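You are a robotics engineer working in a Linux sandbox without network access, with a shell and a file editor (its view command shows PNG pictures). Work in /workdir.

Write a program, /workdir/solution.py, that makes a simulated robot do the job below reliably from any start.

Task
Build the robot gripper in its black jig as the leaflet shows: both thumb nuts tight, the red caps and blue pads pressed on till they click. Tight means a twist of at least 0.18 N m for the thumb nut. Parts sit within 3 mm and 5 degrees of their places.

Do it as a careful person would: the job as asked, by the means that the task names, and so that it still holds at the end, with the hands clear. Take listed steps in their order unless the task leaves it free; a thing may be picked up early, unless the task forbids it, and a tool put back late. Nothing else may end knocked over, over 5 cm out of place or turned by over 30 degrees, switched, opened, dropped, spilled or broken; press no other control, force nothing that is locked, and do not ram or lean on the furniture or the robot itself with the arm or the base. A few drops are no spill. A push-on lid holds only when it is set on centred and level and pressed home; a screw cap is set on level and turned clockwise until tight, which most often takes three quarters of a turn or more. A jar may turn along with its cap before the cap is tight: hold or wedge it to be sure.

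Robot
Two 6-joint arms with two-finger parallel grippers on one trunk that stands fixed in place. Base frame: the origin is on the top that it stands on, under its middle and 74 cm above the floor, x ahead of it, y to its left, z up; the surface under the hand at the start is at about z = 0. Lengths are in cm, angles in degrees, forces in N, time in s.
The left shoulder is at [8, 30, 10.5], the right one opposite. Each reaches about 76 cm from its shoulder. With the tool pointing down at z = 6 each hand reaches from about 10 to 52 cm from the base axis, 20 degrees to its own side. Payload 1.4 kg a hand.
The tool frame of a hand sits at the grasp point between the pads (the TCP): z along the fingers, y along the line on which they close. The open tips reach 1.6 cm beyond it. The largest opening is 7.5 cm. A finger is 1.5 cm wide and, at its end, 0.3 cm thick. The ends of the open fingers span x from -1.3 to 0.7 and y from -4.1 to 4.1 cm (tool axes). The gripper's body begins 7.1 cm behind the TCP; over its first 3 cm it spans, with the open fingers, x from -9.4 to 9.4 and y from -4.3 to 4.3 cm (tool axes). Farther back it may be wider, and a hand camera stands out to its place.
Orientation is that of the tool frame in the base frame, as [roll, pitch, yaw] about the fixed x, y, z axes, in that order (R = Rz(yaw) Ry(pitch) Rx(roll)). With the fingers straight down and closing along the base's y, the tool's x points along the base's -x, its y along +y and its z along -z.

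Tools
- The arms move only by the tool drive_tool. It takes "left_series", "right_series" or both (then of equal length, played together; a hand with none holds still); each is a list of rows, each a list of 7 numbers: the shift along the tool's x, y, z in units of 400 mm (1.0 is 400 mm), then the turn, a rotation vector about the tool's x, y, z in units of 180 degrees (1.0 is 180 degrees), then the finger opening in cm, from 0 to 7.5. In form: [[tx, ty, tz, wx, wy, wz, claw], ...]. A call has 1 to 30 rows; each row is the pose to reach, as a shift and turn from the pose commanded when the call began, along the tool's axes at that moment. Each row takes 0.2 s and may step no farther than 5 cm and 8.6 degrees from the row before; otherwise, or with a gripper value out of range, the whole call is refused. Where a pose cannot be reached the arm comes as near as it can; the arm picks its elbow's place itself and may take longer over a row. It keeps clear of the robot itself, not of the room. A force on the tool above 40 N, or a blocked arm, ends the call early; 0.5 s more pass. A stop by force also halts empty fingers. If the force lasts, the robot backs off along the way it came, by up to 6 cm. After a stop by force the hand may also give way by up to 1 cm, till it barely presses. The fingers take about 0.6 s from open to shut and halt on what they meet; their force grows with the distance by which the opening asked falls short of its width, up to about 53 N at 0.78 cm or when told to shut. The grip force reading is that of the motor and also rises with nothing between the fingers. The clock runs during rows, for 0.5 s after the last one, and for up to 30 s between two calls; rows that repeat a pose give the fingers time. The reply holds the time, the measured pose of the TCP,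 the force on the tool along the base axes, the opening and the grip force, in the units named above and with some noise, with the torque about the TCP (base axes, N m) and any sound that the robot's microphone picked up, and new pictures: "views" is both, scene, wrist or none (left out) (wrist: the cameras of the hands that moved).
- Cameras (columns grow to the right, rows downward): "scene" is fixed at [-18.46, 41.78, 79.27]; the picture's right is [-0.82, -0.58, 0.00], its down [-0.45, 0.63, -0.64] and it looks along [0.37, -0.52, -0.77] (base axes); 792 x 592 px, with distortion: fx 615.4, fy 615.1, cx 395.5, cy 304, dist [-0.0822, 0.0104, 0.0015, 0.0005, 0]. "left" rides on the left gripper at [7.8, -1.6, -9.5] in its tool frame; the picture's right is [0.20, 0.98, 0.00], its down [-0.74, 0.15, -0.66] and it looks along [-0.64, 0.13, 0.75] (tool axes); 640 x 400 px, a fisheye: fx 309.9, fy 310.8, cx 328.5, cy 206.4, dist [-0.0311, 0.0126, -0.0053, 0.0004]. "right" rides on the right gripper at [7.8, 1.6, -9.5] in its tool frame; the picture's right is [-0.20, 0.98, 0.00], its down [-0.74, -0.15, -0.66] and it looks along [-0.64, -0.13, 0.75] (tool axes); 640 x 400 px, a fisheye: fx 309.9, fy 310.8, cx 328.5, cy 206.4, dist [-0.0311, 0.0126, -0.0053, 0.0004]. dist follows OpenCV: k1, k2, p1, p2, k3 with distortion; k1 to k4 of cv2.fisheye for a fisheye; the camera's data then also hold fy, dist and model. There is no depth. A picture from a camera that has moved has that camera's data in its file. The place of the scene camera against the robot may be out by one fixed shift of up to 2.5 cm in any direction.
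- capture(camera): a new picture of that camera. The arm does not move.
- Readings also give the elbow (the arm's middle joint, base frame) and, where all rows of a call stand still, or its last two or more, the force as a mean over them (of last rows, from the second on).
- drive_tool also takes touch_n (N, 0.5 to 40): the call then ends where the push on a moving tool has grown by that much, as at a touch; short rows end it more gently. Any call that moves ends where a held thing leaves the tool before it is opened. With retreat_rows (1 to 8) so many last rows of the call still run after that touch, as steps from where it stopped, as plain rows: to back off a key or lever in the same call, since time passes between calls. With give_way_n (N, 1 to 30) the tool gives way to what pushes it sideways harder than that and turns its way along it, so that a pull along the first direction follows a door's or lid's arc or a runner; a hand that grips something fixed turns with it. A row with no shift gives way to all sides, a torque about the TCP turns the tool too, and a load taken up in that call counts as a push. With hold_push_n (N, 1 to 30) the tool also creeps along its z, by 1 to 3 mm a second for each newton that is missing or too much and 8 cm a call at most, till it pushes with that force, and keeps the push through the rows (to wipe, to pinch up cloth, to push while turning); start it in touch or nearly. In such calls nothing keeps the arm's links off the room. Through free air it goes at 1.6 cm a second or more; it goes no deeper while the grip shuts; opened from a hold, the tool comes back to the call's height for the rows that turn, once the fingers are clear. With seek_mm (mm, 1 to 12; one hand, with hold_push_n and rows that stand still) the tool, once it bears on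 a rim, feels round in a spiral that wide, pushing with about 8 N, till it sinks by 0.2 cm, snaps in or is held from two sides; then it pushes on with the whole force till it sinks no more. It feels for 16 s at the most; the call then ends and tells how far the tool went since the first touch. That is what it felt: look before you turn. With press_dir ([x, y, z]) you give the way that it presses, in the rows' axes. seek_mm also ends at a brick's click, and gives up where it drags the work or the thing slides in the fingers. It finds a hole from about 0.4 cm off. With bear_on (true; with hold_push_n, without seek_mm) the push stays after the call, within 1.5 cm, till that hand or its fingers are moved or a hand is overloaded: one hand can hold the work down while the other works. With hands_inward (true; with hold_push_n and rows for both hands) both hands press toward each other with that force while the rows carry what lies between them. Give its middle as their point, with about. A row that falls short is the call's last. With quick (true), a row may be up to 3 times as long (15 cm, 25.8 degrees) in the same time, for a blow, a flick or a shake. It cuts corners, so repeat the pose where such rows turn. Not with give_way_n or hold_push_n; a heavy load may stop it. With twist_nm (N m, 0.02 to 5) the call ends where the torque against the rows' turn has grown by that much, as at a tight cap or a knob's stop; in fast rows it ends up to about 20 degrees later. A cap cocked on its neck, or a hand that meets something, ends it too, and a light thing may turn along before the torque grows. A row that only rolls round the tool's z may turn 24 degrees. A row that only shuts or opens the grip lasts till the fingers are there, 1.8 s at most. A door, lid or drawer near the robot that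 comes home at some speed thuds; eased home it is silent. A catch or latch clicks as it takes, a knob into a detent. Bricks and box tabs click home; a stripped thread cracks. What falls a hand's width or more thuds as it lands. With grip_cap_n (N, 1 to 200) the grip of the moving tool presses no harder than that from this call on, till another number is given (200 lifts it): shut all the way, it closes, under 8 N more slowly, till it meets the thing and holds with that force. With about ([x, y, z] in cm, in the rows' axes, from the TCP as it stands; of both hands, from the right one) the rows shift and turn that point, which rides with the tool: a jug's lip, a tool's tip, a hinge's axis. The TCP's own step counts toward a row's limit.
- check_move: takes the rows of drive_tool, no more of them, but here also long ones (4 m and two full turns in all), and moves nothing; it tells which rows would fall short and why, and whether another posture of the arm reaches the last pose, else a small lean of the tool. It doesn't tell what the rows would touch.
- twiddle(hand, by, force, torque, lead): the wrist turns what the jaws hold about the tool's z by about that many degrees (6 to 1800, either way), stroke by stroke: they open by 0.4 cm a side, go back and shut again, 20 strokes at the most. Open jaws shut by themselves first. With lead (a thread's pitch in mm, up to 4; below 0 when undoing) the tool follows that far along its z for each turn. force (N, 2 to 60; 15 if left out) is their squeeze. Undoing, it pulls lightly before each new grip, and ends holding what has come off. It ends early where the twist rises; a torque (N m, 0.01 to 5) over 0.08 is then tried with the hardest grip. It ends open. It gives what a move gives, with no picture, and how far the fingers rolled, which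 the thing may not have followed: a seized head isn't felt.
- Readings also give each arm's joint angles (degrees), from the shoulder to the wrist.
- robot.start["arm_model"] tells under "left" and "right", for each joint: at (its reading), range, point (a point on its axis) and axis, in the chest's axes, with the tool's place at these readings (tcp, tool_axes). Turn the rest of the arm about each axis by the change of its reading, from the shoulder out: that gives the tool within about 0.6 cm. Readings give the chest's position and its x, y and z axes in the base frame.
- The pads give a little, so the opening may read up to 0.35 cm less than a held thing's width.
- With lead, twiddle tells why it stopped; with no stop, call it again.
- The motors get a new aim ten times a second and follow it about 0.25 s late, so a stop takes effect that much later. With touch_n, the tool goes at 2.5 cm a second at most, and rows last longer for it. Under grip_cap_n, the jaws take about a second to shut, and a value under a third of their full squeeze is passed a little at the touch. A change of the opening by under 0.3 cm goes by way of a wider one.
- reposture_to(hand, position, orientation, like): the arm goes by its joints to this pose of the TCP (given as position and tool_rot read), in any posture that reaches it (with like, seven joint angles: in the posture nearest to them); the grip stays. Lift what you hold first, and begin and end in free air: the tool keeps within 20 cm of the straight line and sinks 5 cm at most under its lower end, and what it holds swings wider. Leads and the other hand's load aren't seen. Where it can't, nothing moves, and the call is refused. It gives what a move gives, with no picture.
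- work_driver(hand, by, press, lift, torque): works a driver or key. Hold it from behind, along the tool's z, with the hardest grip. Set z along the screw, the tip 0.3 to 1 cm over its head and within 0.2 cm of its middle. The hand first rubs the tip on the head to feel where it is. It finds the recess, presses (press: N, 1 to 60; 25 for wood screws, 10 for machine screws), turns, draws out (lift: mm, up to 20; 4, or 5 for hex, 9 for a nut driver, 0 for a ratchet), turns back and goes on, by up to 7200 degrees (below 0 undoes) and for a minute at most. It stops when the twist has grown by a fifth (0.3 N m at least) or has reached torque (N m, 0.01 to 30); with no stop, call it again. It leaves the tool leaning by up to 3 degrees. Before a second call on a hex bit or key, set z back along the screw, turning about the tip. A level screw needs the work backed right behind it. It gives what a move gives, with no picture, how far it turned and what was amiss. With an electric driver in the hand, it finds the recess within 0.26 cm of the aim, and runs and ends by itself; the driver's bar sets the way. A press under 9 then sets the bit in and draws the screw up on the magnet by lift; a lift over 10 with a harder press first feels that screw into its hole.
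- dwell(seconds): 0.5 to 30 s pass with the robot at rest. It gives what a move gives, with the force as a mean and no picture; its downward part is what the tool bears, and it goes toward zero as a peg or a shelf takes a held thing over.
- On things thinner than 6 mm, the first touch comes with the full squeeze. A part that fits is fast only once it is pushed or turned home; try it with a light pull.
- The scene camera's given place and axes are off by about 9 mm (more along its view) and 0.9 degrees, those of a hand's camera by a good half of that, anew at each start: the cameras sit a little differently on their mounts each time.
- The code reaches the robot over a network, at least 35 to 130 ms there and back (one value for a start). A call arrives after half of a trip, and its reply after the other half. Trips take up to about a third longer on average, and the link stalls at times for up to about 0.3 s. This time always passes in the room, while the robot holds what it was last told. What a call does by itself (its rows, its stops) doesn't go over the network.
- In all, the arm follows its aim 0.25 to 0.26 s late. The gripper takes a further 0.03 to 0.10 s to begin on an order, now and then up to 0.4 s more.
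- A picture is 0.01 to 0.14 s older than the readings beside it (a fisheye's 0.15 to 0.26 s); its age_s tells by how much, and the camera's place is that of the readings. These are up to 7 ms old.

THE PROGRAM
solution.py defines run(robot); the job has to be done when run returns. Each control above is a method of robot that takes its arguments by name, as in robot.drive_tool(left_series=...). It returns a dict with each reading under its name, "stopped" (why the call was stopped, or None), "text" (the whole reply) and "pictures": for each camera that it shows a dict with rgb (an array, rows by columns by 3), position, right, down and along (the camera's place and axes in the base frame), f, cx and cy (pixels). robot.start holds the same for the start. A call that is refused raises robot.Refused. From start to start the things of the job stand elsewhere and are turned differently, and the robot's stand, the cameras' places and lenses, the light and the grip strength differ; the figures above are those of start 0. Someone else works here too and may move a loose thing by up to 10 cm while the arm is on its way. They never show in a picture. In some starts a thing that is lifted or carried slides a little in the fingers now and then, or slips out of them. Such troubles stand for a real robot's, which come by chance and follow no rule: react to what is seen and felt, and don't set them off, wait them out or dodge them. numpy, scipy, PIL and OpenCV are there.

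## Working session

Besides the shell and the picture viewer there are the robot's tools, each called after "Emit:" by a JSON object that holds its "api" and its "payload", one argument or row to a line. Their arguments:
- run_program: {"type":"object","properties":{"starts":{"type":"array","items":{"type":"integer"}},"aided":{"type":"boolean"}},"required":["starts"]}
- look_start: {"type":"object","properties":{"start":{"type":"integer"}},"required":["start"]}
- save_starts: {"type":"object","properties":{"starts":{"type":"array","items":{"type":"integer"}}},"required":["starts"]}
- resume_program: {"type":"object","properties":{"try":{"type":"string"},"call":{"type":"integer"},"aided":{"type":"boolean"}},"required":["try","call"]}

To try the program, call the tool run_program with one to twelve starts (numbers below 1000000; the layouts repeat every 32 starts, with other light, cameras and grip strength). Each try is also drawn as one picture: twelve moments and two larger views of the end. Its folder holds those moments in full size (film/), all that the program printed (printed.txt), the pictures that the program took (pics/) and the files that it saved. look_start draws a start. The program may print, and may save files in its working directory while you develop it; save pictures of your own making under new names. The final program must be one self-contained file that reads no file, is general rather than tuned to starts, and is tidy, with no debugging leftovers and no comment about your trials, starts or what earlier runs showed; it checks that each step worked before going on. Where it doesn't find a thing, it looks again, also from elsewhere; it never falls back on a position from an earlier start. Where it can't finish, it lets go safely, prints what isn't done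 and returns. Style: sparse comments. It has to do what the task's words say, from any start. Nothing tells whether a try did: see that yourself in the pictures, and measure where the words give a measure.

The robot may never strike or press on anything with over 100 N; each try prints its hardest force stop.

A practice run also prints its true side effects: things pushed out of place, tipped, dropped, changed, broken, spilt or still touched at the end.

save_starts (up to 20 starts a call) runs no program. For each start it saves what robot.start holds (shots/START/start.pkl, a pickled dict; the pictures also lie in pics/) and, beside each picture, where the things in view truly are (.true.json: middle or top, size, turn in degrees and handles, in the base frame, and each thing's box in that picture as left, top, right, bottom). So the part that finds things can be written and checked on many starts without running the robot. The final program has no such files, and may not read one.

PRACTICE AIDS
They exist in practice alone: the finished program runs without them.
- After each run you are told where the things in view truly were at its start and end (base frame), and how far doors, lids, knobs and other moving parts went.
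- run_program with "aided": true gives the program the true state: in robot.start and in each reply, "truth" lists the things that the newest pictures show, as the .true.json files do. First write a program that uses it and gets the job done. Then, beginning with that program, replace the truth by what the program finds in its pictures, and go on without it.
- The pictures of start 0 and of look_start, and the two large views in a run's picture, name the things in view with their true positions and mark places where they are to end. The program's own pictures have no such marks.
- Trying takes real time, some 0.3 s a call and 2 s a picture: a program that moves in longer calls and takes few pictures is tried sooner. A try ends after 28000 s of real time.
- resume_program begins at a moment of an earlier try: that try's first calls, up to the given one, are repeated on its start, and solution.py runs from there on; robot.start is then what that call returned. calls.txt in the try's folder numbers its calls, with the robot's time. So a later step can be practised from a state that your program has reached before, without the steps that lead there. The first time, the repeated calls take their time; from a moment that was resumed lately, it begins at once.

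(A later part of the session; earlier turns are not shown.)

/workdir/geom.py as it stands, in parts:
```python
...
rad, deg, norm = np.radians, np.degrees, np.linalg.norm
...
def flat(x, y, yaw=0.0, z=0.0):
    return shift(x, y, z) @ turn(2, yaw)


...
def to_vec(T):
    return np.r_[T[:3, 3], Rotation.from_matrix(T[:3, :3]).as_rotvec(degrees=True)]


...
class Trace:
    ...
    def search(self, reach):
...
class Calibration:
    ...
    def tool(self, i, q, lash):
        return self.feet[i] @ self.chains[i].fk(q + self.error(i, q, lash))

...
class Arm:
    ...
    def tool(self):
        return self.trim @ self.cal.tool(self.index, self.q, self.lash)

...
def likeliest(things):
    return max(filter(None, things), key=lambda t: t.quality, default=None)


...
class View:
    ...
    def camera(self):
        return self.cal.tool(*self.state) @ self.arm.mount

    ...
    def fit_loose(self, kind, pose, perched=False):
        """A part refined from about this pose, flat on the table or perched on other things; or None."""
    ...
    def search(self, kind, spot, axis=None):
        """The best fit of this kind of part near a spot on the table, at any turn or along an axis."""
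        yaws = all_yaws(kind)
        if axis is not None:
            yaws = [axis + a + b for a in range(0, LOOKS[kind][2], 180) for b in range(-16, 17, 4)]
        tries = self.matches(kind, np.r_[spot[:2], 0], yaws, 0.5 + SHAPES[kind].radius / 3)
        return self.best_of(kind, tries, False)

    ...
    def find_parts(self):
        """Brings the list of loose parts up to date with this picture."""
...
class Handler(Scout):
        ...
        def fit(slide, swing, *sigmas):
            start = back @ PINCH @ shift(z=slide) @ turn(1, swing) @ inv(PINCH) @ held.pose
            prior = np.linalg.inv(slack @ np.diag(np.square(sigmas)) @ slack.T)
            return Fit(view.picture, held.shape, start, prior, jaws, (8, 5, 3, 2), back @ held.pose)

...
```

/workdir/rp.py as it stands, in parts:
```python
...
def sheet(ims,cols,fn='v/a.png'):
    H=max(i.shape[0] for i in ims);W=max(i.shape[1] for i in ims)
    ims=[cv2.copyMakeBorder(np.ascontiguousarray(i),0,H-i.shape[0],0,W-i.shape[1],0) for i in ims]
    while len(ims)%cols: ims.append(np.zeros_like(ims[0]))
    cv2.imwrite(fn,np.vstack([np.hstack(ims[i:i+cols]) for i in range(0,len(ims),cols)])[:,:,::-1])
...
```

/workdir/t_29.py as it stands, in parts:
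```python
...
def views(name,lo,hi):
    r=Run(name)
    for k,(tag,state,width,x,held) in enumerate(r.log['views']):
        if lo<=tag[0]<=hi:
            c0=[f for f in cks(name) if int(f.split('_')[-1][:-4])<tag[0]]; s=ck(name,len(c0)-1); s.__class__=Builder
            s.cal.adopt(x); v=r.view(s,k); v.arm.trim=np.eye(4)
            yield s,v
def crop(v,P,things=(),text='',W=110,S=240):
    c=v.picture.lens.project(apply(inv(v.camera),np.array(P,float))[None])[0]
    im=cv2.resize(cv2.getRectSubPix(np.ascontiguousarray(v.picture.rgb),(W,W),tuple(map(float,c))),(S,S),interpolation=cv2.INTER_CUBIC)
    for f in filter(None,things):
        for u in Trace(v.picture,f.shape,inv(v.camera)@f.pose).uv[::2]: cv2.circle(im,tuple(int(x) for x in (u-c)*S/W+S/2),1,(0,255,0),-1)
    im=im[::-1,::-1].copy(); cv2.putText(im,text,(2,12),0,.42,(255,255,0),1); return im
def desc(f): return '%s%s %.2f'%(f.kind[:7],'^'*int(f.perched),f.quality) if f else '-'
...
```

View /workdir/runs/031_start327/film.png

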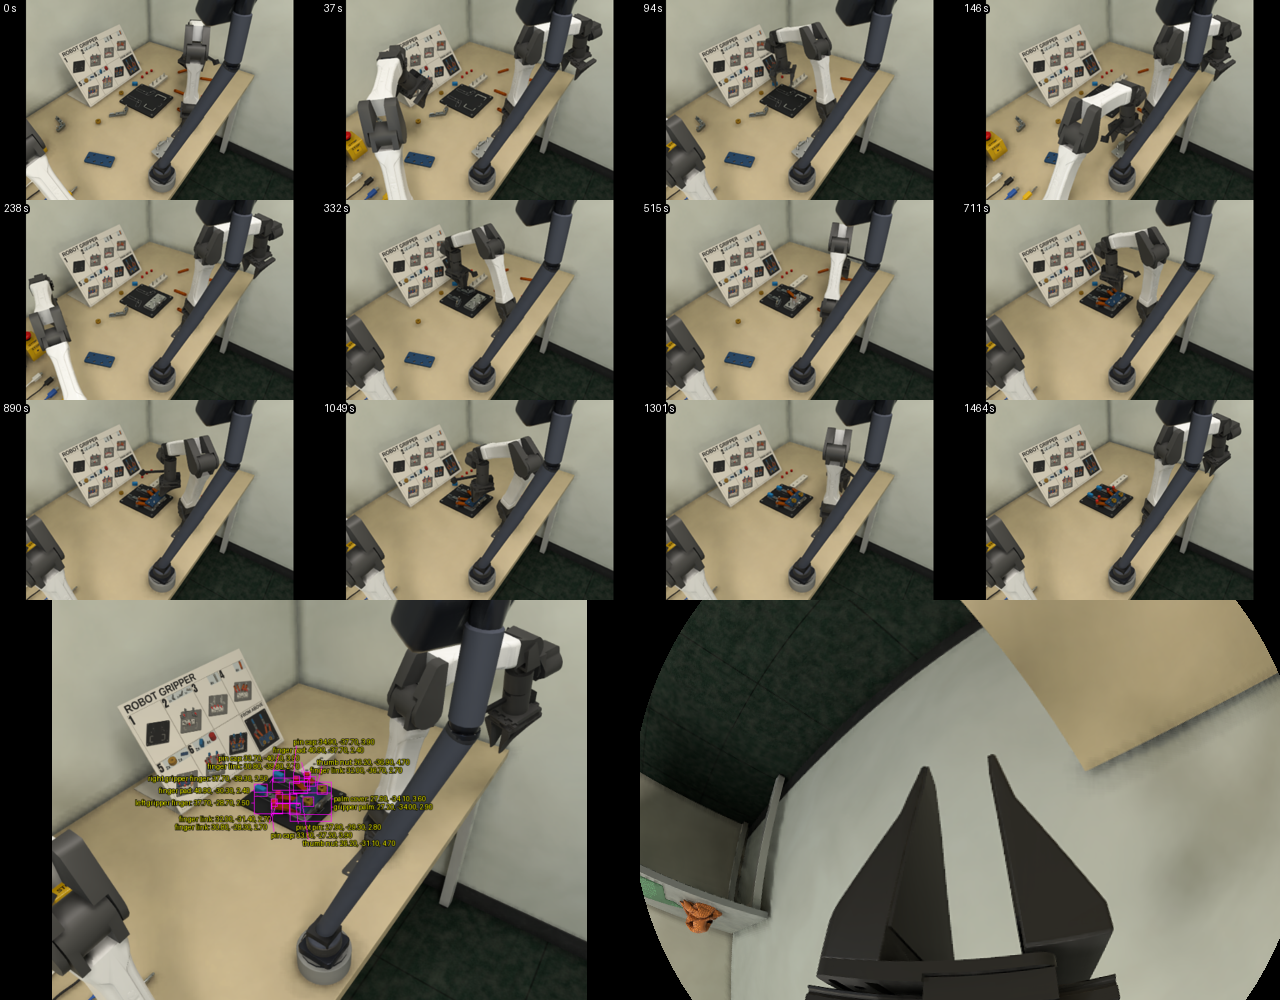

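Emit:
{"api": "run_program", "payload": {
  "starts": [332,333,334,335,336,337,338,339,340,341,342,343]
}}

```text
start 332: the program ran to its end; ended at 1329 s after 711 calls; force stops 0; side effects: none; picture: runs/032_start332/film.png
truly, at the start (base frame, cm): gripper palm middle [21.3, 9.2, 2.1], turned 171.0 degrees; left gripper finger middle [40.2, 28.8, 1.7], turned 84.0 degrees; right gripper finger middle [39.7, 16.5, 1.7], turned 173.0 degrees; pivot pin middle [37.4, -18.5, 2.1], turned -79.0 degrees; finger link middle [15.2, -8.8, 0.5], turned 94.0 degrees; pivot pin middle [38.0, -22.0, 2.1], turned -79.0 degrees; finger link middle [18.8, -42.2, 0.5], turned -99.0 degrees; pivot pin middle [38.7, -25.6, 2.1], turned -79.0 degrees; finger link middle [47.1, -17.4, 0.5], turned 85.0 degrees; pivot pin middle [39.4, -29.1, 2.1], turned -79.0 degrees; finger link middle [17.6, -26.4, 0.5], turned 14.0 degrees; palm cover middle [23.1, 32.2, 0.4], turned -159.0 degrees; thumb nut middle [57.2, 23.9, 0.8], turned 150.0 degrees; finger pad middle [33.0, -38.2, 1.0], turned -92.0 degrees; pin cap middle [33.3, 8.7, 0.7], turned -152.0 degrees; pin cap middle [45.7, -29.2, 0.7], turned 18.0 degrees
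truly, at the end (base frame, cm): gripper palm middle [27.2, -4.0, 2.9], turned -90.0 degrees; left gripper finger middle [37.7, 1.2, 2.5], turned -91.0 degrees; right gripper finger middle [37.7, -9.3, 2.5], turned -90.0 degrees; pivot pin middle [28.0, 0.7, 2.8], turned -44.0 degrees; finger link middle [32.0, -6.7, 2.7], turned 70.0 degrees; pivot pin middle [29.1, -5.6, 2.8], turned 102.0 degrees; finger link middle [32.0, -1.3, 2.7], turned -70.0 degrees; pivot pin middle [29.2, -2.4, 2.8], turned -15.0 degrees; finger link middle [30.9, 1.7, 2.7], turned 110.0 degrees; pivot pin middle [27.9, -8.7, 2.8], turned 126.0 degrees; finger link middle [30.8, -9.8, 2.7], turned -110.0 degrees; palm cover middle [27.7, -4.1, 3.6], turned -90.0 degrees; thumb nut middle [26.2, -1.1, 4.7], turned 77.0 degrees; finger pad middle [40.9, -7.7, 2.4], turned -90.0 degrees; pin cap middle [33.8, -10.8, 3.9], turned 178.0 degrees; pin cap middle [34.9, -7.7, 3.9], turned 63.0 degrees
DONE mem 238 calls 711 cpu 70 real 1440 sim 1329.3

start 333: the program ran to its end; ended at 1436 s after 765 calls; force stops 0; side effects: none; picture: runs/032_start333/film.png
truly, at the start (base frame, cm): gripper palm middle [18.4, 1.5, 2.1], turned -168.0 degrees; left gripper finger middle [22.4, 12.9, 1.7], turned -80.0 degrees; right gripper finger middle [36.5, 5.0, 1.7], turned 149.0 degrees; pivot pin middle [38.7, -28.3, 2.1], turned -99.0 degrees; finger link middle [20.3, -18.6, 0.5], turned 21.0 degrees; pivot pin middle [38.1, -31.9, 2.1], turned -99.0 degrees; finger link middle [29.2, -42.3, 0.5], turned 161.0 degrees; pivot pin middle [37.5, -35.4, 2.1], turned -99.0 degrees; finger link middle [44.2, -43.5, 0.5], turned -15.0 degrees; pivot pin middle [37.0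, -39.0, 2.1], turned -99.0 degrees; finger link middle [49.3, -16.1, 0.5], turned 14.0 degrees; palm cover middle [54.1, 16.4, 0.4], turned 34.0 degrees; thumb nut middle [36.8, 30.2, 0.8], turned 117.0 degrees; finger pad middle [44.0, -25.0, 1.0], turned 82.0 degrees; pin cap middle [44.8, -13.4, 0.7], turned -168.0 degrees; pin cap middle [24.5, -47.7, 0.7], turned 1.0 degrees
truly, at the end (base frame, cm): gripper palm middle [27.2, -14.0, 2.9], turned -91.0 degrees; left gripper finger middle [37.7, -8.7, 2.5], turned -90.0 degrees; right gripper finger middle [37.7, -19.2, 2.5], turned -90.0 degrees; pivot pin middle [28.0, -9.3, 2.8], turned -5.0 degrees; finger link middle [30.8, -19.8, 2.7], turned -109.0 degrees; finger link middle [32.0, -16.7, 2.7], turned -109.0 degrees; pivot pin middle [29.1, -12.5, 2.8], turned -36.0 degrees; finger link middle [32.0, -11.3, 2.7], turned -69.0 degrees; pivot pin middle [29.1, -15.7, 2.8], turned -43.0 degrees; finger link middle [30.8, -8.2, 2.7], turned -70.0 degrees; palm cover middle [27.7, -14.1, 3.6], turned -91.0 degrees; thumb nut middle [26.2, -11.1, 4.7], turned 50.0 degrees; finger pad middle [40.9, -10.3, 2.4], turned 90.0 degrees; pin cap middle [33.8, -20.8, 3.9], turned 118.0 degrees; pin cap middle [35.0, -17.7, 3.9], turned 47.0 degrees; thumb nut middle [26.2, -16.9, 4.7], turned -93.0 degrees
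DONE mem 221 calls 765 cpu 71 real 1622 sim 1436.3

start 334: the program ran to its end; ended at 1462 s after 789 calls; force stops 0; side effects: none; picture: runs/032_start334/film.png
truly, at the start (base frame, cm): gripper palm middle [18.7, 20.7, 2.1], turned -179.0 degrees; left gripper finger middle [50.2, 36.9, 1.7], turned 173.0 degrees; right gripper finger middle [35.5, 22.8, 1.7], turned -174.0 degrees; pivot pin middle [37.4, -6.4, 2.1], turned -73.0 degrees; finger link middle [14.3, -1.0, 0.5], turned -151.0 degrees; pivot pin middle [38.4, -9.9, 2.1], turned -73.0 degrees; finger link middle [23.8, -5.0, 0.5], turned -95.0 degrees; pivot pin middle [39.5, -13.3, 2.1], turned -73.0 degrees; finger link middle [28.0, -36.6, 0.5], turned 167.0 degrees; pivot pin middle [40.5, -16.8, 2.1], turned -73.0 degrees; finger link middle [47.8, -34.6, 0.5], turned -131.0 degrees; palm cover middle [30.0, 47.2, 0.4], turned 10.0 degrees; thumb nut middle [21.3, 34.9, 0.8], turned -72.0 degrees; finger pad middle [47.0, -19.1, 1.0], turned -27.0 degrees; pin cap middle [35.0, -38.4, 0.7], turned -69.0 degrees; pin cap middle [29.2, -28.6, 0.7], turned 146.0 degrees
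truly, at the end (base frame, cm): gripper palm middle [27.2, 6.0, 2.9], turned -91.0 degrees; left gripper finger middle [37.7, 11.2, 2.5], turned -90.0 degrees; right gripper finger middle [37.7, 0.7, 2.5], turned -90.0 degrees; pivot pin middle [29.1, 4.4, 2.8], turned -77.0 degrees; finger link middle [32.0, 3.4, 2.7], turned -110.0 degrees; pivot pin middle [27.9, 10.7, 2.8], turned -36.0 degrees; finger link middle [30.8, 11.7, 2.7], turned 110.0 degrees; pivot pin middle [27.9, 1.3, 2.8], turned -46.0 degrees; finger link middle [30.8, 0.3, 2.7], turned -110.0 degrees; pivot pin middle [29.1, 7.6, 2.8], turned -46.0 degrees; finger link middle [32.0, 8.7, 2.7], turned -71.0 degrees; palm cover middle [27.7, 6.0, 3.6], turned -90.0 degrees; thumb nut middle [26.2, 3.1, 4.7], turned -107.0 degrees; finger pad middle [40.9, 9.7, 2.4], turned -90.0 degrees; pin cap middle [34.9, 9.7, 3.9], turned -9.0 degrees; pin cap middle [35.0, 2.3, 3.9], turned -169.0 degrees
DONE mem 260 calls 789 cpu 74 real 1652 sim 1462.2

start 335: the program ran to its end; ended at 1463 s after 747 calls; force stops 0; side effects: none; picture: runs/032_start335/film.png
truly, at the start (base frame, cm): gripper palm middle [38.8, 33.4, 2.1], turned -104.0 degrees; left gripper finger middle [56.7, 37.1, 1.7], turned -174.0 degrees; right gripper finger middle [16.7, 0.4, 1.7], turned -87.0 degrees; pivot pin middle [40.7, -9.9, 2.1], turned -121.0 degrees; finger link middle [22.9, -8.7, 0.5], turned 106.0 degrees; pivot pin middle [38.8, -12.9, 2.1], turned -121.0 degrees; finger link middle [34.5, -36.3, 0.5], turned -65.0 degrees; pivot pin middle [37.0, -16.0, 2.1], turned -121.0 degrees; finger link middle [17.2, -21.5, 0.5], turned 138.0 degrees; pivot pin middle [35.1, -19.1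, 2.1], turned -121.0 degrees; finger link middle [27.2, -20.6, 0.5], turned -89.0 degrees; palm cover middle [22.8, 25.9, 0.4], turned 92.0 degrees; thumb nut middle [19.0, 43.0, 0.8], turned 149.0 degrees; finger pad middle [28.1, -29.2, 1.0], turned -94.0 degrees; pin cap middle [51.7, -25.4, 0.7], turned 117.0 degrees; pin cap middle [24.6, -15.1, 0.7], turned -89.0 degrees
truly, at the end (base frame, cm): gripper palm middle [27.2, 6.0, 2.9], turned -91.0 degrees; left gripper finger middle [37.7, 11.2, 2.5], turned -90.0 degrees; right gripper finger middle [37.7, 0.7, 2.5], turned -90.0 degrees; pivot pin middle [27.9, 10.7, 2.8], turned -87.0 degrees; finger link middle [32.0, 8.7, 2.7], turned -71.0 degrees; finger link middle [30.8, 0.3, 2.7], turned -110.0 degrees; pivot pin middle [29.1, 7.6, 2.8], turned 121.0 degrees; finger link middle [30.8, 11.7, 2.7], turned -70.0 degrees; pivot pin middle [29.1, 4.4, 2.8], turned 79.0 degrees; finger link middle [32.0, 3.4, 2.7], turned 70.0 degrees; palm cover middle [27.6, 6.1, 3.6], turned -90.0 degrees; thumb nut middle [26.2, 8.9, 4.7], turned -45.0 degrees; finger pad middle [40.9, 2.3, 2.4], turned -90.0 degrees; pin cap middle [33.7, 12.8, 3.9], turned 162.0 degrees; pin cap middle [35.0, 2.3, 3.9], turned 76.0 degrees; thumb nut middle [26.2, 3.1, 4.7], turned -16.0 degrees
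DONE mem 259 calls 747 cpu 70 real 1680 sim 1462.8

start 336: the program ran to its end; ended at 1330 s after 726 calls; force stops 0; side effects: none; picture: runs/032_start336/film.png
truly, at the start (base frame, cm): gripper palm middle [30.1, 23.1, 2.1], turned 85.0 degrees; left gripper finger middle [43.1, 35.0, 1.7], turned -99.0 degrees; right gripper finger middle [17.8, 4.4, 1.7], turned 12.0 degrees; pivot pin middle [35.7, -10.0, 2.1], turned -84.0 degrees; finger link middle [30.5, -32.4, 0.5], turned -142.0 degrees; pivot pin middle [36.1, -13.5, 2.1], turned -84.0 degrees; finger link middle [18.7, -8.3, 0.5], turned 151.0 degrees; pivot pin middle [36.5, -17.1, 2.1], turned -84.0 degrees; finger link middle [45.1, -30.1, 0.5], turned -173.0 degrees; pivot pin middle [36.9, -20.7, 2.1], turned -84.0 degrees; finger link middle [26.7, -7.1, 0.5], turned -125.0 degrees; palm cover middle [23.3, 48.2, 0.4], turned 2.0 degrees; thumb nut middle [18.7, 36.2, 0.8], turned -111.0 degrees; finger pad middle [29.9, -18.5, 1.0], turned -44.0 degrees; pin cap middle [46.7, -9.5, 0.7], turned -62.0 degrees; pin cap middle [46.2, 2.3, 0.7], turned -20.0 degrees
truly, at the end (base frame, cm): gripper palm middle [27.2, 6.0, 2.9], turned -91.0 degrees; left gripper finger middle [37.7, 11.3, 2.5], turned -90.0 degrees; right gripper finger middle [37.7, 0.8, 2.5], turned -90.0 degrees; pivot pin middle [28.0, 10.7, 2.8], turned -58.0 degrees; finger link middle [32.0, 3.4, 2.7], turned 70.0 degrees; pivot pin middle [27.9, 1.3, 2.8], turned -59.0 degrees; finger link middle [30.8, 0.2, 2.7], turned -110.0 degrees; pivot pin middle [29.1, 7.6, 2.8], turned 147.0 degrees; finger link middle [30.8, 11.8, 2.7], turned -70.0 degrees; pivot pin middle [29.1,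 4.4, 2.8], turned -47.0 degrees; finger link middle [32.0, 8.7, 2.7], turned -70.0 degrees; palm cover middle [27.6, 6.0, 3.6], turned -90.0 degrees; thumb nut middle [26.2, 8.9, 4.7], turned 178.0 degrees; finger pad middle [40.9, 2.3, 2.4], turned -90.0 degrees; pin cap middle [35.0, 2.3, 3.9], turned 103.0 degrees; pin cap middle [34.9, 9.7, 3.9], turned -35.0 degrees
DONE mem 238 calls 726 cpu 69 real 1523 sim 1330.2

start 337: the program ran to its end; ended at 1264 s after 694 calls; force stops 0; side effects: none; picture: runs/032_start337/film.png
truly, at the start (base frame, cm): gripper palm middle [15.2, 6.6, 2.1], turned -49.0 degrees; left gripper finger middle [36.0, 0.4, 1.7], turned -89.0 degrees; right gripper finger middle [33.4, -9.2, 1.7], turned -160.0 degrees; pivot pin middle [39.7, -35.7, 2.1], turned -78.0 degrees; finger link middle [13.6, -14.3, 0.5], turned 72.0 degrees; pivot pin middle [40.4, -39.3, 2.1], turned -78.0 degrees; finger link middle [17.4, -27.9, 0.5], turned 147.0 degrees; pivot pin middle [41.2, -42.8, 2.1], turned -78.0 degrees; finger link middle [15.8, -42.0, 0.5], turned -143.0 degrees; pivot pin middle [41.9, -46.3, 2.1], turned -78.0 degrees; finger link middle [23.5, -55.0, 0.5], turned -61.0 degrees; palm cover middle [37.2, 9.3, 0.4], turned -12.0 degrees; thumb nut middle [51.9, 2.7, 0.8], turned 64.0 degrees; finger pad middle [39.4, -54.5, 1.0], turned 85.0 degrees; pin cap middle [35.0, -49.8, 0.7], turned -67.0 degrees; pin cap middle [21.1, -48.8, 0.7], turned -149.0 degrees
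truly, at the end (base frame, cm): gripper palm middle [27.2, -24.0, 2.9], turned -91.0 degrees; left gripper finger middle [37.7, -18.7, 2.5], turned -91.0 degrees; right gripper finger middle [37.7, -29.3, 2.5], turned -91.0 degrees; pivot pin middle [29.1, -25.6, 2.8], turned -10.0 degrees; finger link middle [32.0, -21.3, 2.7], turned 110.0 degrees; pivot pin middle [29.1, -22.4, 2.8], turned 167.0 degrees; finger link middle [30.8, -18.2, 2.7], turned 110.0 degrees; finger link middle [30.8, -29.7, 2.7], turned -109.0 degrees; pivot pin middle [28.0, -19.3, 2.8], turned 124.0 degrees; finger link middle [32.0, -26.7, 2.7], turned 71.0 degrees; palm cover middle [27.6, -24.0, 3.6], turned -91.0 degrees; thumb nut middle [26.2, -21.1, 4.7], turned -6.0 degrees; finger pad middle [40.9, -27.8, 2.4], turned 90.0 degrees; pin cap middle [33.7, -30.8, 3.9], turned -36.0 degrees; pin cap middle [35.0, -27.7, 3.9], turned -118.0 degrees; thumb nut middle [26.2, -26.9, 4.7], turned 8.0 degrees
DONE mem 212 calls 694 cpu 59 real 1493 sim 1263.8

start 338: the program ran to its end; ended at 1306 s after 726 calls; force stops 0; side effects: none; picture: runs/032_start338/film.png
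truly, at the start (base frame, cm): gripper palm middle [19.5, -3.0, 2.1], turned -137.0 degrees; left gripper finger middle [31.1, -8.9, 1.7], turned -17.0 degrees; right gripper finger middle [41.9, -10.6, 1.7], turned 96.0 degrees; pivot pin middle [41.8, -39.4, 2.1], turned -87.0 degrees; finger link middle [24.8, -39.6, 0.5], turned 102.0 degrees; pivot pin middle [42.0, -43.0, 2.1], turned -87.0 degrees; finger link middle [9.4, -51.1, 0.5], turned -72.0 degrees; pivot pin middle [42.2, -46.6, 2.1], turned -87.0 degrees; finger link middle [53.4, -50.0, 0.5], turned 102.0 degrees; pivot pin middle [42.4, -50.2, 2.1], turned -87.0 degrees; finger link middle [19.1, -60.4, 0.5], turned 81.0 degrees; palm cover middle [38.6, 13.5, 0.4], turned 46.0 degrees; thumb nut middle [17.6, -21.0, 0.8], turned -26.0 degrees; finger pad middle [51.8, -58.4, 1.0], turned 120.0 degrees; pin cap middle [11.3, -37.0, 0.7], turned -67.0 degrees; pin cap middle [45.8, -27.3, 0.7], turned 139.0 degrees
truly, at the end (base frame, cm): gripper palm middle [27.2, -24.0, 2.9], turned -91.0 degrees; left gripper finger middle [37.7, -18.7, 2.5], turned -90.0 degrees; right gripper finger middle [37.7, -29.3, 2.5], turned -90.0 degrees; finger link middle [32.0, -26.7, 2.7], turned 70.0 degrees; finger link middle [32.0, -21.3, 2.7], turned 110.0 degrees; finger link middle [30.8, -18.2, 2.7], turned 110.0 degrees; finger link middle [30.8, -29.8, 2.7], turned 71.0 degrees; palm cover middle [27.6, -24.0, 3.6], turned -90.0 degrees; thumb nut middle [26.2, -26.9, 4.7], turned -81.0 degrees; finger pad middle [40.9, -27.8, 2.4], turned -90.0 degrees; pin cap middle [33.7, -17.1, 3.9], turned 141.0 degrees; pin cap middle [33.7, -30.8, 3.9], turned 139.0 degrees; thumb nut middle [26.2,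 -21.1, 4.7], turned -81.0 degrees; finger pad middle [40.9, -20.3, 2.4], turned 90.0 degrees; pin cap middle [34.9, -27.7, 3.9], turned 173.0 degrees; pin cap middle [34.9, -20.2, 3.9], turned 95.0 degrees
DONE mem 194 calls 726 cpu 70 real 1524 sim 1305.9

start 339: the program ran to its end; ended at 1384 s after 764 calls; force stops 0; side effects: none; picture: runs/032_start339/film.png
truly, at the start (base frame, cm): gripper palm middle [13.2, -12.5, 2.1], turned 170.0 degrees; left gripper finger middle [45.5, -5.2, 1.7], turned 142.0 degrees; right gripper finger middle [44.5, -18.6, 1.7], turned 72.0 degrees; pivot pin middle [38.2, -49.7, 2.1], turned -92.0 degrees; finger link middle [14.6, -46.5, 0.5], turned -26.0 degrees; pivot pin middle [38.1, -53.3, 2.1], turned -92.0 degrees; finger link middle [21.9, -63.4, 0.5], turned 84.0 degrees; pivot pin middle [37.9, -56.9, 2.1], turned -92.0 degrees; finger link middle [21.4, -53.0, 0.5], turned 170.0 degrees; pivot pin middle [37.8, -60.5, 2.1], turned -92.0 degrees; finger link middle [32.2, -76.5, 0.5], turned 65.0 degrees; palm cover middle [25.7, 1.8, 0.4], turned 159.0 degrees; thumb nut middle [14.2, -20.5, 0.8], turned 36.0 degrees; finger pad middle [48.9, -48.8, 1.0], turned 64.0 degrees; pin cap middle [11.9, -36.2, 0.7], turned 153.0 degrees; pin cap middle [20.9, -72.6, 0.7], turned 37.0 degrees
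truly, at the end (base frame, cm): gripper palm middle [27.2, -34.0, 2.9], turned -90.0 degrees; left gripper finger middle [37.7, -28.7, 2.5], turned -90.0 degrees; right gripper finger middle [37.7, -39.2, 2.5], turned -89.0 degrees; pivot pin middle [29.1, -35.6, 2.8], turned 102.0 degrees; finger link middle [32.0, -36.7, 2.7], turned 70.0 degrees; pivot pin middle [29.1, -32.4, 2.8], turned 121.0 degrees; finger link middle [30.8, -39.8, 2.7], turned 70.0 degrees; finger link middle [32.1, -31.3, 2.7], turned -70.0 degrees; pivot pin middle [28.0, -29.3, 2.8], turned 75.0 degrees; finger link middle [30.8, -28.2, 2.7], turned 110.0 degrees; palm cover middle [27.6, -33.9, 3.6], turned -91.0 degrees; thumb nut middle [26.2, -31.1, 4.7], turned -18.0 degrees; finger pad middle [40.9, -30.3, 2.4], turned 90.0 degrees; pin cap middle [33.8, -27.2, 3.9], turned 107.0 degrees; pin cap middle [35.0, -30.3, 3.9], turned 112.0 degrees; thumb nut middle [26.2, -36.9, 4.7], turned 110.0 degrees
DONE mem 183 calls 764 cpu 64 real 1566 sim 1384.1

start 340: the program ran to its end; ended at 1468 s after 763 calls; force stops 0; side effects: none; picture: runs/032_start340/film.png
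truly, at the start (base frame, cm): gripper palm middle [14.3, 1.5, 2.1], turned 93.0 degrees; left gripper finger middle [34.9, 5.2, 1.7], turned -5.0 degrees; right gripper finger middle [47.1, -14.8, 1.7], turned -10.0 degrees; pivot pin middle [38.5, -31.9, 2.1], turned -78.0 degrees; finger link middle [18.1, -43.0, 0.5], turned 171.0 degrees; pivot pin middle [39.2, -35.5, 2.1], turned -78.0 degrees; finger link middle [46.4, -34.4, 0.5], turned 161.0 degrees; pivot pin middle [39.9, -39.0, 2.1], turned -78.0 degrees; finger link middle [14.0, -16.7, 0.5], turned 131.0 degrees; pivot pin middle [40.6, -42.5, 2.1], turned -78.0 degrees; finger link middle [21.0, -26.0, 0.5], turned 21.0 degrees; palm cover middle [26.7, 19.3, 0.4], turned 155.0 degrees; thumb nut middle [47.5, 1.6, 0.8], turned -42.0 degrees; finger pad middle [12.8, -34.3, 1.0], turned -76.0 degrees; pin cap middle [22.9, -43.6, 0.7], turned -47.0 degrees; pin cap middle [27.2, -29.1, 0.7], turned -1.0 degrees
truly, at the end (base frame, cm): gripper palm middle [27.2, -14.0, 2.9], turned -91.0 degrees; left gripper finger middle [37.7, -8.8, 2.5], turned -90.0 degrees; right gripper finger middle [37.7, -19.2, 2.5], turned -90.0 degrees; pivot pin middle [29.1, -15.6, 2.8], turned -44.0 degrees; finger link middle [32.0, -11.4, 2.7], turned -70.0 degrees; pivot pin middle [29.1, -12.4, 2.8], turned -3.0 degrees; finger link middle [30.8, -19.8, 2.7], turned -109.0 degrees; finger link middle [30.8, -8.3, 2.7], turned 110.0 degrees; pivot pin middle [27.9, -9.3, 2.8], turned -1.0 degrees; finger link middle [32.0, -16.7, 2.7], turned 71.0 degrees; palm cover middle [27.6, -14.0, 3.6], turned -90.0 degrees; thumb nut middle [26.2, -16.9, 4.7], turned -118.0 degrees; finger pad middle [40.9, -10.3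, 2.4], turned -91.0 degrees; pin cap middle [34.9, -17.7, 3.9], turned -31.0 degrees; pin cap middle [33.8, -20.8, 3.9], turned -30.0 degrees; thumb nut middle [26.2, -11.1, 4.7], turned -168.0 degrees
DONE mem 216 calls 763 cpu 76 real 1677 sim 1468.4

start 341: the program ran to its end; ended at 1330 s after 716 calls; force stops 0; side effects: none; picture: runs/032_start341/film.png
truly, at the start (base frame, cm): gripper palm middle [11.3, 8.5, 2.1], turned -1.0 degrees; left gripper finger middle [47.2, 25.8, 1.7], turned 81.0 degrees; right gripper finger middle [34.1, 12.2, 1.7], turned 67.0 degrees; pivot pin middle [42.9, -19.3, 2.1], turned -112.0 degrees; finger link middle [32.4, -19.7, 0.5], turned -8.0 degrees; pivot pin middle [41.5, -22.7, 2.1], turned -112.0 degrees; finger link middle [13.2, -6.8, 0.5], turned 118.0 degrees; pivot pin middle [40.1, -26.0, 2.1], turned -112.0 degrees; finger link middle [24.9, -24.3, 0.5], turned -140.0 degrees; pivot pin middle [38.8, -29.3, 2.1], turned -112.0 degrees; finger link middle [31.5, -42.2, 0.5], turned -37.0 degrees; palm cover middle [25.8, 28.3, 0.4], turned 2.0 degrees; thumb nut middle [39.8, 32.9, 0.8], turned -132.0 degrees; finger pad middle [11.9, -15.0, 1.0], turned 31.0 degrees; pin cap middle [21.5, -34.8, 0.7], turned 171.0 degrees; pin cap middle [45.9, 4.1, 0.7], turned -100.0 degrees
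truly, at the end (base frame, cm): gripper palm middle [27.2, -4.0, 2.9], turned -91.0 degrees; left gripper finger middle [37.7, 1.3, 2.5], turned -90.0 degrees; right gripper finger middle [37.7, -9.3, 2.5], turned -90.0 degrees; pivot pin middle [27.9, 0.7, 2.8], turned 88.0 degrees; finger link middle [32.0, -6.7, 2.7], turned -110.0 degrees; pivot pin middle [27.9, -8.7, 2.8], turned -79.0 degrees; finger link middle [30.8, 1.7, 2.7], turned 110.0 degrees; pivot pin middle [29.1, -2.4, 2.8], turned 119.0 degrees; finger link middle [32.0, -1.3, 2.7], turned -70.0 degrees; pivot pin middle [29.1, -5.6, 2.8], turned 100.0 degrees; finger link middle [30.8, -9.7, 2.7], turned -110.0 degrees; palm cover middle [27.6, -4.0, 3.6], turned -91.0 degrees; thumb nut middle [26.2, -6.9, 4.7], turned 112.0 degrees; pin cap middle [35.0, -7.7, 3.9], turned -173.0 degrees; pin cap middle [33.7, 2.9, 3.9], turned -71.0 degrees; thumb nut middle [26.2, -1.1, 4.7], turned 82.0 degrees
DONE mem 194 calls 716 cpu 66 real 1521 sim 1330.4

start 342: the program ran to its end; ended at 822 s after 320 calls; force stops 0; side effects: none; picture: runs/032_start342/film.png
truly, at the start (base frame, cm): gripper palm middle [53.6, 19.5, 2.1], turned 1.0 degrees; left gripper finger middle [13.5, -14.5, 1.7], turned 175.0 degrees; right gripper finger middle [40.4, -1.2, 1.7], turned 82.0 degrees; pivot pin middle [32.8, -25.7, 2.1], turned -115.0 degrees; finger link middle [45.7, -16.5, 0.5], turned 178.0 degrees; pivot pin middle [31.3, -29.0, 2.1], turned -115.0 degrees; finger link middle [52.0, -48.4, 0.5], turned 149.0 degrees; pivot pin middle [29.8, -32.3, 2.1], turned -115.0 degrees; finger link middle [46.0, -41.3, 0.5], turned -179.0 degrees; pivot pin middle [28.3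, -35.5, 2.1], turned -115.0 degrees; finger link middle [18.4, -38.9, 0.5], turned -148.0 degrees; palm cover middle [10.7, 15.6, 0.4], turned 166.0 degrees; thumb nut middle [37.2, 25.5, 0.8], turned 53.0 degrees; finger pad middle [38.0, -32.8, 1.0], turned 159.0 degrees; pin cap middle [49.3, -10.5, 0.7], turned 15.0 degrees; pin cap middle [18.0, -30.6, 0.7], turned -59.0 degrees
truly, at the end (base frame, cm): gripper palm middle [27.2, -14.0, 2.9], turned -90.0 degrees; left gripper finger middle [37.7, -8.7, 2.5], turned -90.0 degrees; right gripper finger middle [37.7, -19.3, 2.5], turned -91.0 degrees; pivot pin middle [29.1, -15.6, 2.8], turned -89.0 degrees; finger link middle [44.8, -16.1, 0.5], turned 180.0 degrees; pivot pin middle [29.1, -12.4, 2.8], turned 137.0 degrees; finger link middle [32.0, -11.3, 2.7], turned -70.0 degrees; pivot pin middle [27.9, -18.7, 2.8], turned -179.0 degrees; finger link middle [32.1, -16.7, 2.7], turned -109.0 degrees; pivot pin middle [27.9, -9.3, 2.8], turned -14.0 degrees; finger link middle [30.8, -19.7, 2.7], turned -109.0 degrees; palm cover middle [10.7, 15.6, 0.4], turned 166.0 degrees; thumb nut middle [37.2, 25.5, 0.8], turned 53.0 degrees; finger pad middle [38.0, -32.8, 1.0], turned 159.0 degrees; pin cap middle [49.3, -10.5, 0.7], turned 15.0 degrees; pin cap middle [18.0, -30.6, 0.7], turned -59.0 degrees
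GAVE UP ('link', 3) the link cannot be reached mem 193 calls 320 cpu 314 real 826 sim 822.4

start 343: the program ran to its end; ended at 1437 s after 782 calls; force stops 0; side effects: none; picture: runs/032_start343/film.png
truly, at the start (base frame, cm): gripper palm middle [22.8, 31.5, 2.1], turned -31.0 degrees; left gripper finger middle [35.9, 26.2, 1.7], turned 153.0 degrees; right gripper finger middle [17.1, 15.2, 1.7], turned 47.0 degrees; pivot pin middle [34.4, -13.1, 2.1], turned -102.0 degrees; finger link middle [28.5, -31.4, 0.5], turned 29.0 degrees; pivot pin middle [33.7, -16.6, 2.1], turned -102.0 degrees; finger link middle [16.5, 4.0, 0.5], turned 128.0 degrees; pivot pin middle [32.9, -20.1, 2.1], turned -102.0 degrees; finger link middle [26.7, -10.4, 0.5], turned -14.0 degrees; pivot pin middle [32.2, -23.7, 2.1], turned -102.0 degrees; finger link middle [54.4, -22.8, 0.5], turned 162.0 degrees; palm cover middle [35.5, 45.1, 0.4], turned 138.0 degrees; thumb nut middle [46.0, 14.5, 0.8], turned 43.0 degrees; finger pad middle [14.3, -3.2, 1.0], turned 8.0 degrees; pin cap middle [42.4, -7.8, 0.7], turned -90.0 degrees; pin cap middle [41.1, -13.5, 0.7], turned -135.0 degrees
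truly, at the end (base frame, cm): gripper palm middle [27.2, 6.0, 2.9], turned -91.0 degrees; left gripper finger middle [37.7, 11.2, 2.5], turned -91.0 degrees; right gripper finger middle [37.7, 0.8, 2.5], turned -90.0 degrees; pivot pin middle [28.0, 10.7, 2.8], turned -76.0 degrees; finger link middle [32.0, 3.4, 2.7], turned -110.0 degrees; pivot pin middle [27.9, 1.3, 2.8], turned -78.0 degrees; finger link middle [32.0, 8.7, 2.7], turned 110.0 degrees; pivot pin middle [29.1, 7.7, 2.8], turned -58.0 degrees; finger link middle [30.8, 0.3, 2.7], turned 70.0 degrees; pivot pin middle [29.1, 4.4, 2.8], turned -58.0 degrees; finger link middle [30.9, 11.8, 2.7], turned 110.0 degrees; palm cover middle [27.6, 6.1, 3.6], turned -91.0 degrees; thumb nut middle [26.2, 3.1, 4.7], turned -58.0 degrees; finger pad middle [40.9, 2.3, 2.4], turned 90.0 degrees; pin cap middle [33.8, 12.8, 3.9], turned -75.0 degrees; pin cap middle [33.8, -0.8, 3.9], turned -120.0 degrees
DONE mem 237 calls 782 cpu 77 real 1524 sim 1436.6
```

```bash
cd /workdir; grep -n "link" runs/032_start342/dbg.txt | cut -c1-600; ls runs/032_start342 | head -30
```

```text
12:link right p0 r0 s0 w1.6 [27. 13.] seen 0.72 0.80 touch -0.02 width 1.50 held 0.77 0.77 [ 0.02 -0.08 -0.58] jig 0.84 creep [ 0.04 -0.02  0.04] 4/0.0 [0.06 0.02 0.08]  jig 0.84 check 0.83 0.84 86 [ 0.05  0.03 -0.03]  @243
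13:link right p0 r0 s0 w1.6 [34. 19.] seen 0.71 0.80 touch 0.02 width 1.53 held 0.75 0.75 [ 0.01 -0.02  0.02] jig 0.82 creep [-0.   -0.    0.13] 4/0.0 [0.03 0.02 0.08]  jig 0.82 check 0.82 0.83 85 [0.02 0.03 0.21]  @266
14:link right p-8 r0 s0 w1.6 [ 25. -15.] seen 0.70 0.79 touch 0.03 width 1.53 held 0.76 0.76 [-0.02 -0.02 -0.04] jig 0.84 creep [-0.02  0.04 -0.02] 4/0.0 [-0.02  0.02  0.01]  jig 0.85 check 0.83 0.83 94 [-0.01 -0.05 -0.3 ]  @285
15:link right p8 r10 s-33 w1.6 [ 2. 12.] seen 0.67 0.76 perched [  2.48  12.54   0.16   8.44   9.44 -91.33] TROUBLE the link lies otherwise than was thought
16:link right p-8 r10 s-33 w1.6 [ 2. 12.] seen 0.72 0.81 perched [  2.42  12.61  -0.04   7.43  12.39 -90.36] TROUBLE there is no room for the hand
17:link right p-8 r10 s-33 w1.6 [ 2. 12.] seen 0.72 0.81 perched [  2.52  12.62   0.17  12.35  14.25 -90.57] TROUBLE there is no room for the hand TROUBLE the link cannot be reached
18:link right p0 r10 s33 w1.6 [ 3. 12.] seen 0.67 0.80 perched [ 2.2  12.2  -0.39 -0.82  8.38 86.87] TROUBLE the link lies otherwise than was thought
19:link right p15 r10 s-33 w1.6 [ 2. 12.] seen 0.59 0.68 touch -0.02 width 0.00 TROUBLE the jaws missed the link
20:link right p15 r10 s-33 w1.6 [ 2. 12.] TROUBLE the link is not where it was TROUBLE the link cannot be reached
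21:link right p-22 r10 s-18 w1.6 [ 2. 12.] seen 0.57 0.79 TROUBLE the link lies otherwise than was thought
22:link right p-8 r10 s33 w1.6 [ 2. 11.] seen 0.71 0.79 perched [  2.1   11.36   0.3  -12.52  12.97  89.  ] TROUBLE the link lies otherwise than was thought
23:link right p8 r10 s18 w1.6 [ 2. 11.] seen 0.71 0.80 perched [ 2.04 11.48 -0.02 -3.42  2.7  89.88] TROUBLE the link lies otherwise than was thought
24:link right p15 r10 s-33 w1.6 [ 2. 12.] seen 0.69 0.77 perched [ 1.89 11.82 -0.12 14.6  -8.44 90.35] TROUBLE the link lies otherwise than was thought TROUBLE the link cannot be reached TROUBLE the link cannot be reached
25:RESULT GAVE UP ('link', 3) the link cannot be reached
calls.txt
ck_143.pkl
ck_166.pkl
ck_182.pkl
ck_202.pkl
ck_222.pkl
ck_243.pkl
ck_266.pkl
ck_285.pkl
ck_31.pkl
ck_63.pkl
ck_87.pkl
dbg.txt
film
film.png
log.pkl
pics
printed.txt
solution.py
```

View /workdir/runs/032_start342/film.png

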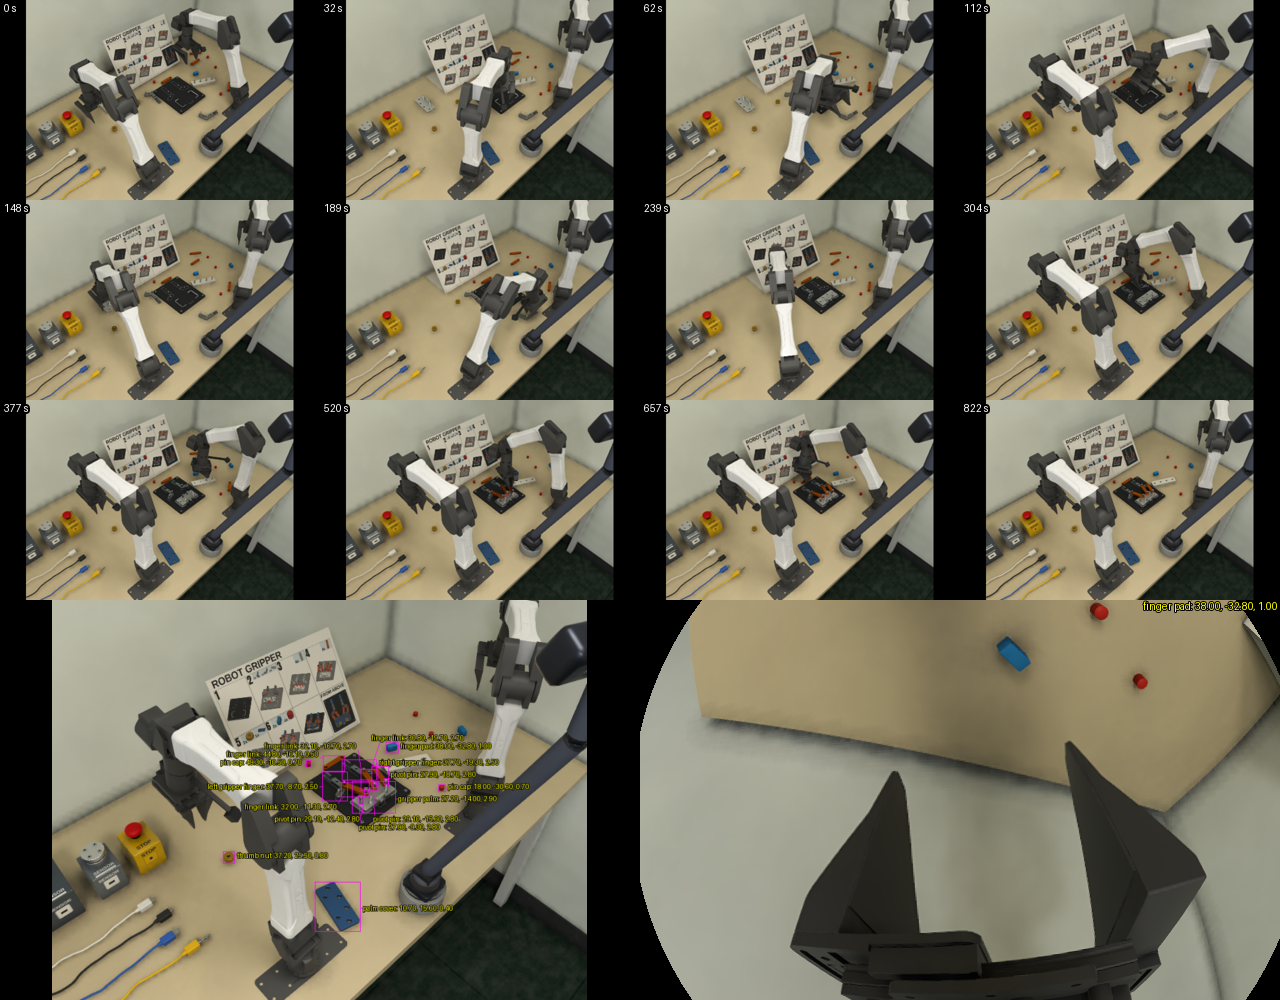

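```bash
cd /workdir && for d in runs/*; do n=${d##*start}; if [ $((n % 32)) -eq 22 ] && [ -f $d/dbg.txt ]; then echo $d; grep -n "^link.*\[ *[0-9]\. 1[0-9]\.\]" $d/dbg.txt | cut -c1-250 | head -4; tail -1 $d/dbg.txt | cut -c1-100; fi; done
cat > t_32.py <<'EOF'
from t_29 import *
ims=[]
for s,v in views('032_start342',286,320):
    P=(2.5,12.6,.5)
    if norm(v.cal.tool(*v.state)[:2,3]-P[:2])>6: continue
    v.find_parts()
    a=v.search('link',np.array(P)); b=v.fit_loose('link',flat(2.5,12.6,90)); c=likeliest(v.fit_loose('link',flat(2.5,12.6,90,z),True) for z in (0,.7))
    print(v.tag,[ (desc(f),round(f.fit.support,2),round(f.fit.seen),round(f.fit.whole),to_vec(v.camera@f.fit.pose).round(1).tolist(),f.raised) if f else None for f in (a,c)])
    ims.append(crop(v,P,[a],'%d %s'%(v.tag[0],desc(a)),W=220,S=330))
print(to_vec(s.bench.leaflet.pose),s.bench.leaflet.quality)
sheet(ims[:8],4)
EOF
python t_32.py
```

```text
runs/018_start22
14:link right p8 r10 s-33 w1.6 [ 3. 12.] seen 0.71 0.81 touch -0.06 width 0.00 TROUBLE the jaws missed the link
15:link right p8 r10 s-33 w1.6 [ 2. 12.] seen 0.52 0.82 TROUBLE there is no room for the hand
16:link right p8 r10 s-33 w1.6 [ 2. 12.] seen 0.71 0.79 touch -0.04 width 1.58
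RESULT DONE
runs/032_start342
15:link right p8 r10 s-33 w1.6 [ 2. 12.] seen 0.67 0.76 perched [  2.48  12.54   0.16   8.44   9.44 -91.33] TROUBLE the link lies otherwise than was thought
16:link right p-8 r10 s-33 w1.6 [ 2. 12.] seen 0.72 0.81 perched [  2.42  12.61  -0.04   7.43  12.39 -90.36] TROUBLE there is no room for the hand
17:link right p-8 r10 s-33 w1.6 [ 2. 12.] seen 0.72 0.81 perched [  2.52  12.62   0.17  12.35  14.25 -90.57] TROUBLE there is no room for the hand TROUBLE the link cannot be reached
18:link right p0 r10 s33 w1.6 [ 3. 12.] seen 0.67 0.80 perched [ 2.2  12.2  -0.39 -0.82  8.38 86.87] TROUBLE the link lies otherwise than was thought
RESULT GAVE UP ('link', 3) the link cannot be reached
(286, 'right') [('link 0.55', 0.64, 107, 124, [2.4, 12.4, 0.0, 0.1, -0.0, 87.7], np.False_), ('link^ 0.67', 0.76, 108, 124, [2.4, 12.6, -0.0, 9.4, -8.4, 88.0], np.True_)]
(287, 'right') [('link 0.51', 0.6, 113, 124, [2.4, 12.4, -0.0, -0.0, -0.0, 88.1], np.False_), ('link^ 0.72', 0.81, 114, 124, [2.3, 12.7, -0.3, 11.9, -7.6, 88.7], np.True_)]
(288, 'right') [('link 0.69', 0.77, 115, 124, [2.5, 12.5, -0.0, -0.0, -0.0, 88.0], np.False_), ('link 0.67', 0.76, 114, 124, [2.5, 12.4, 0.0, -0.5, -0.8, 87.8], np.False_)]
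(290, 'right') [('link 0.56', 0.68, 103, 124, [2.4, 12.4, -0.0, -0.1, 0.0, 88.6], np.False_), ('link^ 0.67', 0.8, 105, 124, [2.2, 12.2, -0.5, -3.2, 8.3, 87.3], np.True_)]
(291, 'right') [('link 0.59', 0.68, 101, 124, [2.4, 12.4, -0.0, -0.0, -0.0, 87.8], np.False_), ('link^ 0.63', 0.72, 103, 124, [2.1, 12.8, -0.4, 11.4, -7.8, 88.5], np.True_)]
(310, 'right') [None, None]
(313, 'right') [('link 0.57', 0.79, 80, 124, [2.0, 11.5, -0.0, 0.0, -0.0, 90.2], np.False_), None]
(315, 'right') [('link 0.40', 0.6, 77, 124, [2.1, 11.3, -0.0, -0.0, 0.0, 88.3], np.False_), None]
(317, 'right') [('link 0.59', 0.81, 72, 124, [2.0, 11.5, 0.0, -0.0, -0.0, 90.1], np.False_), None]
(318, 'right') [('link 0.57', 0.79, 74, 124, [2.0, 11.6, 0.0, 0.0, -0.0, 89.7], np.False_), None]
[ 0.4  20.25  0.    0.    0.    0.  ] 0.6576363566305723
```

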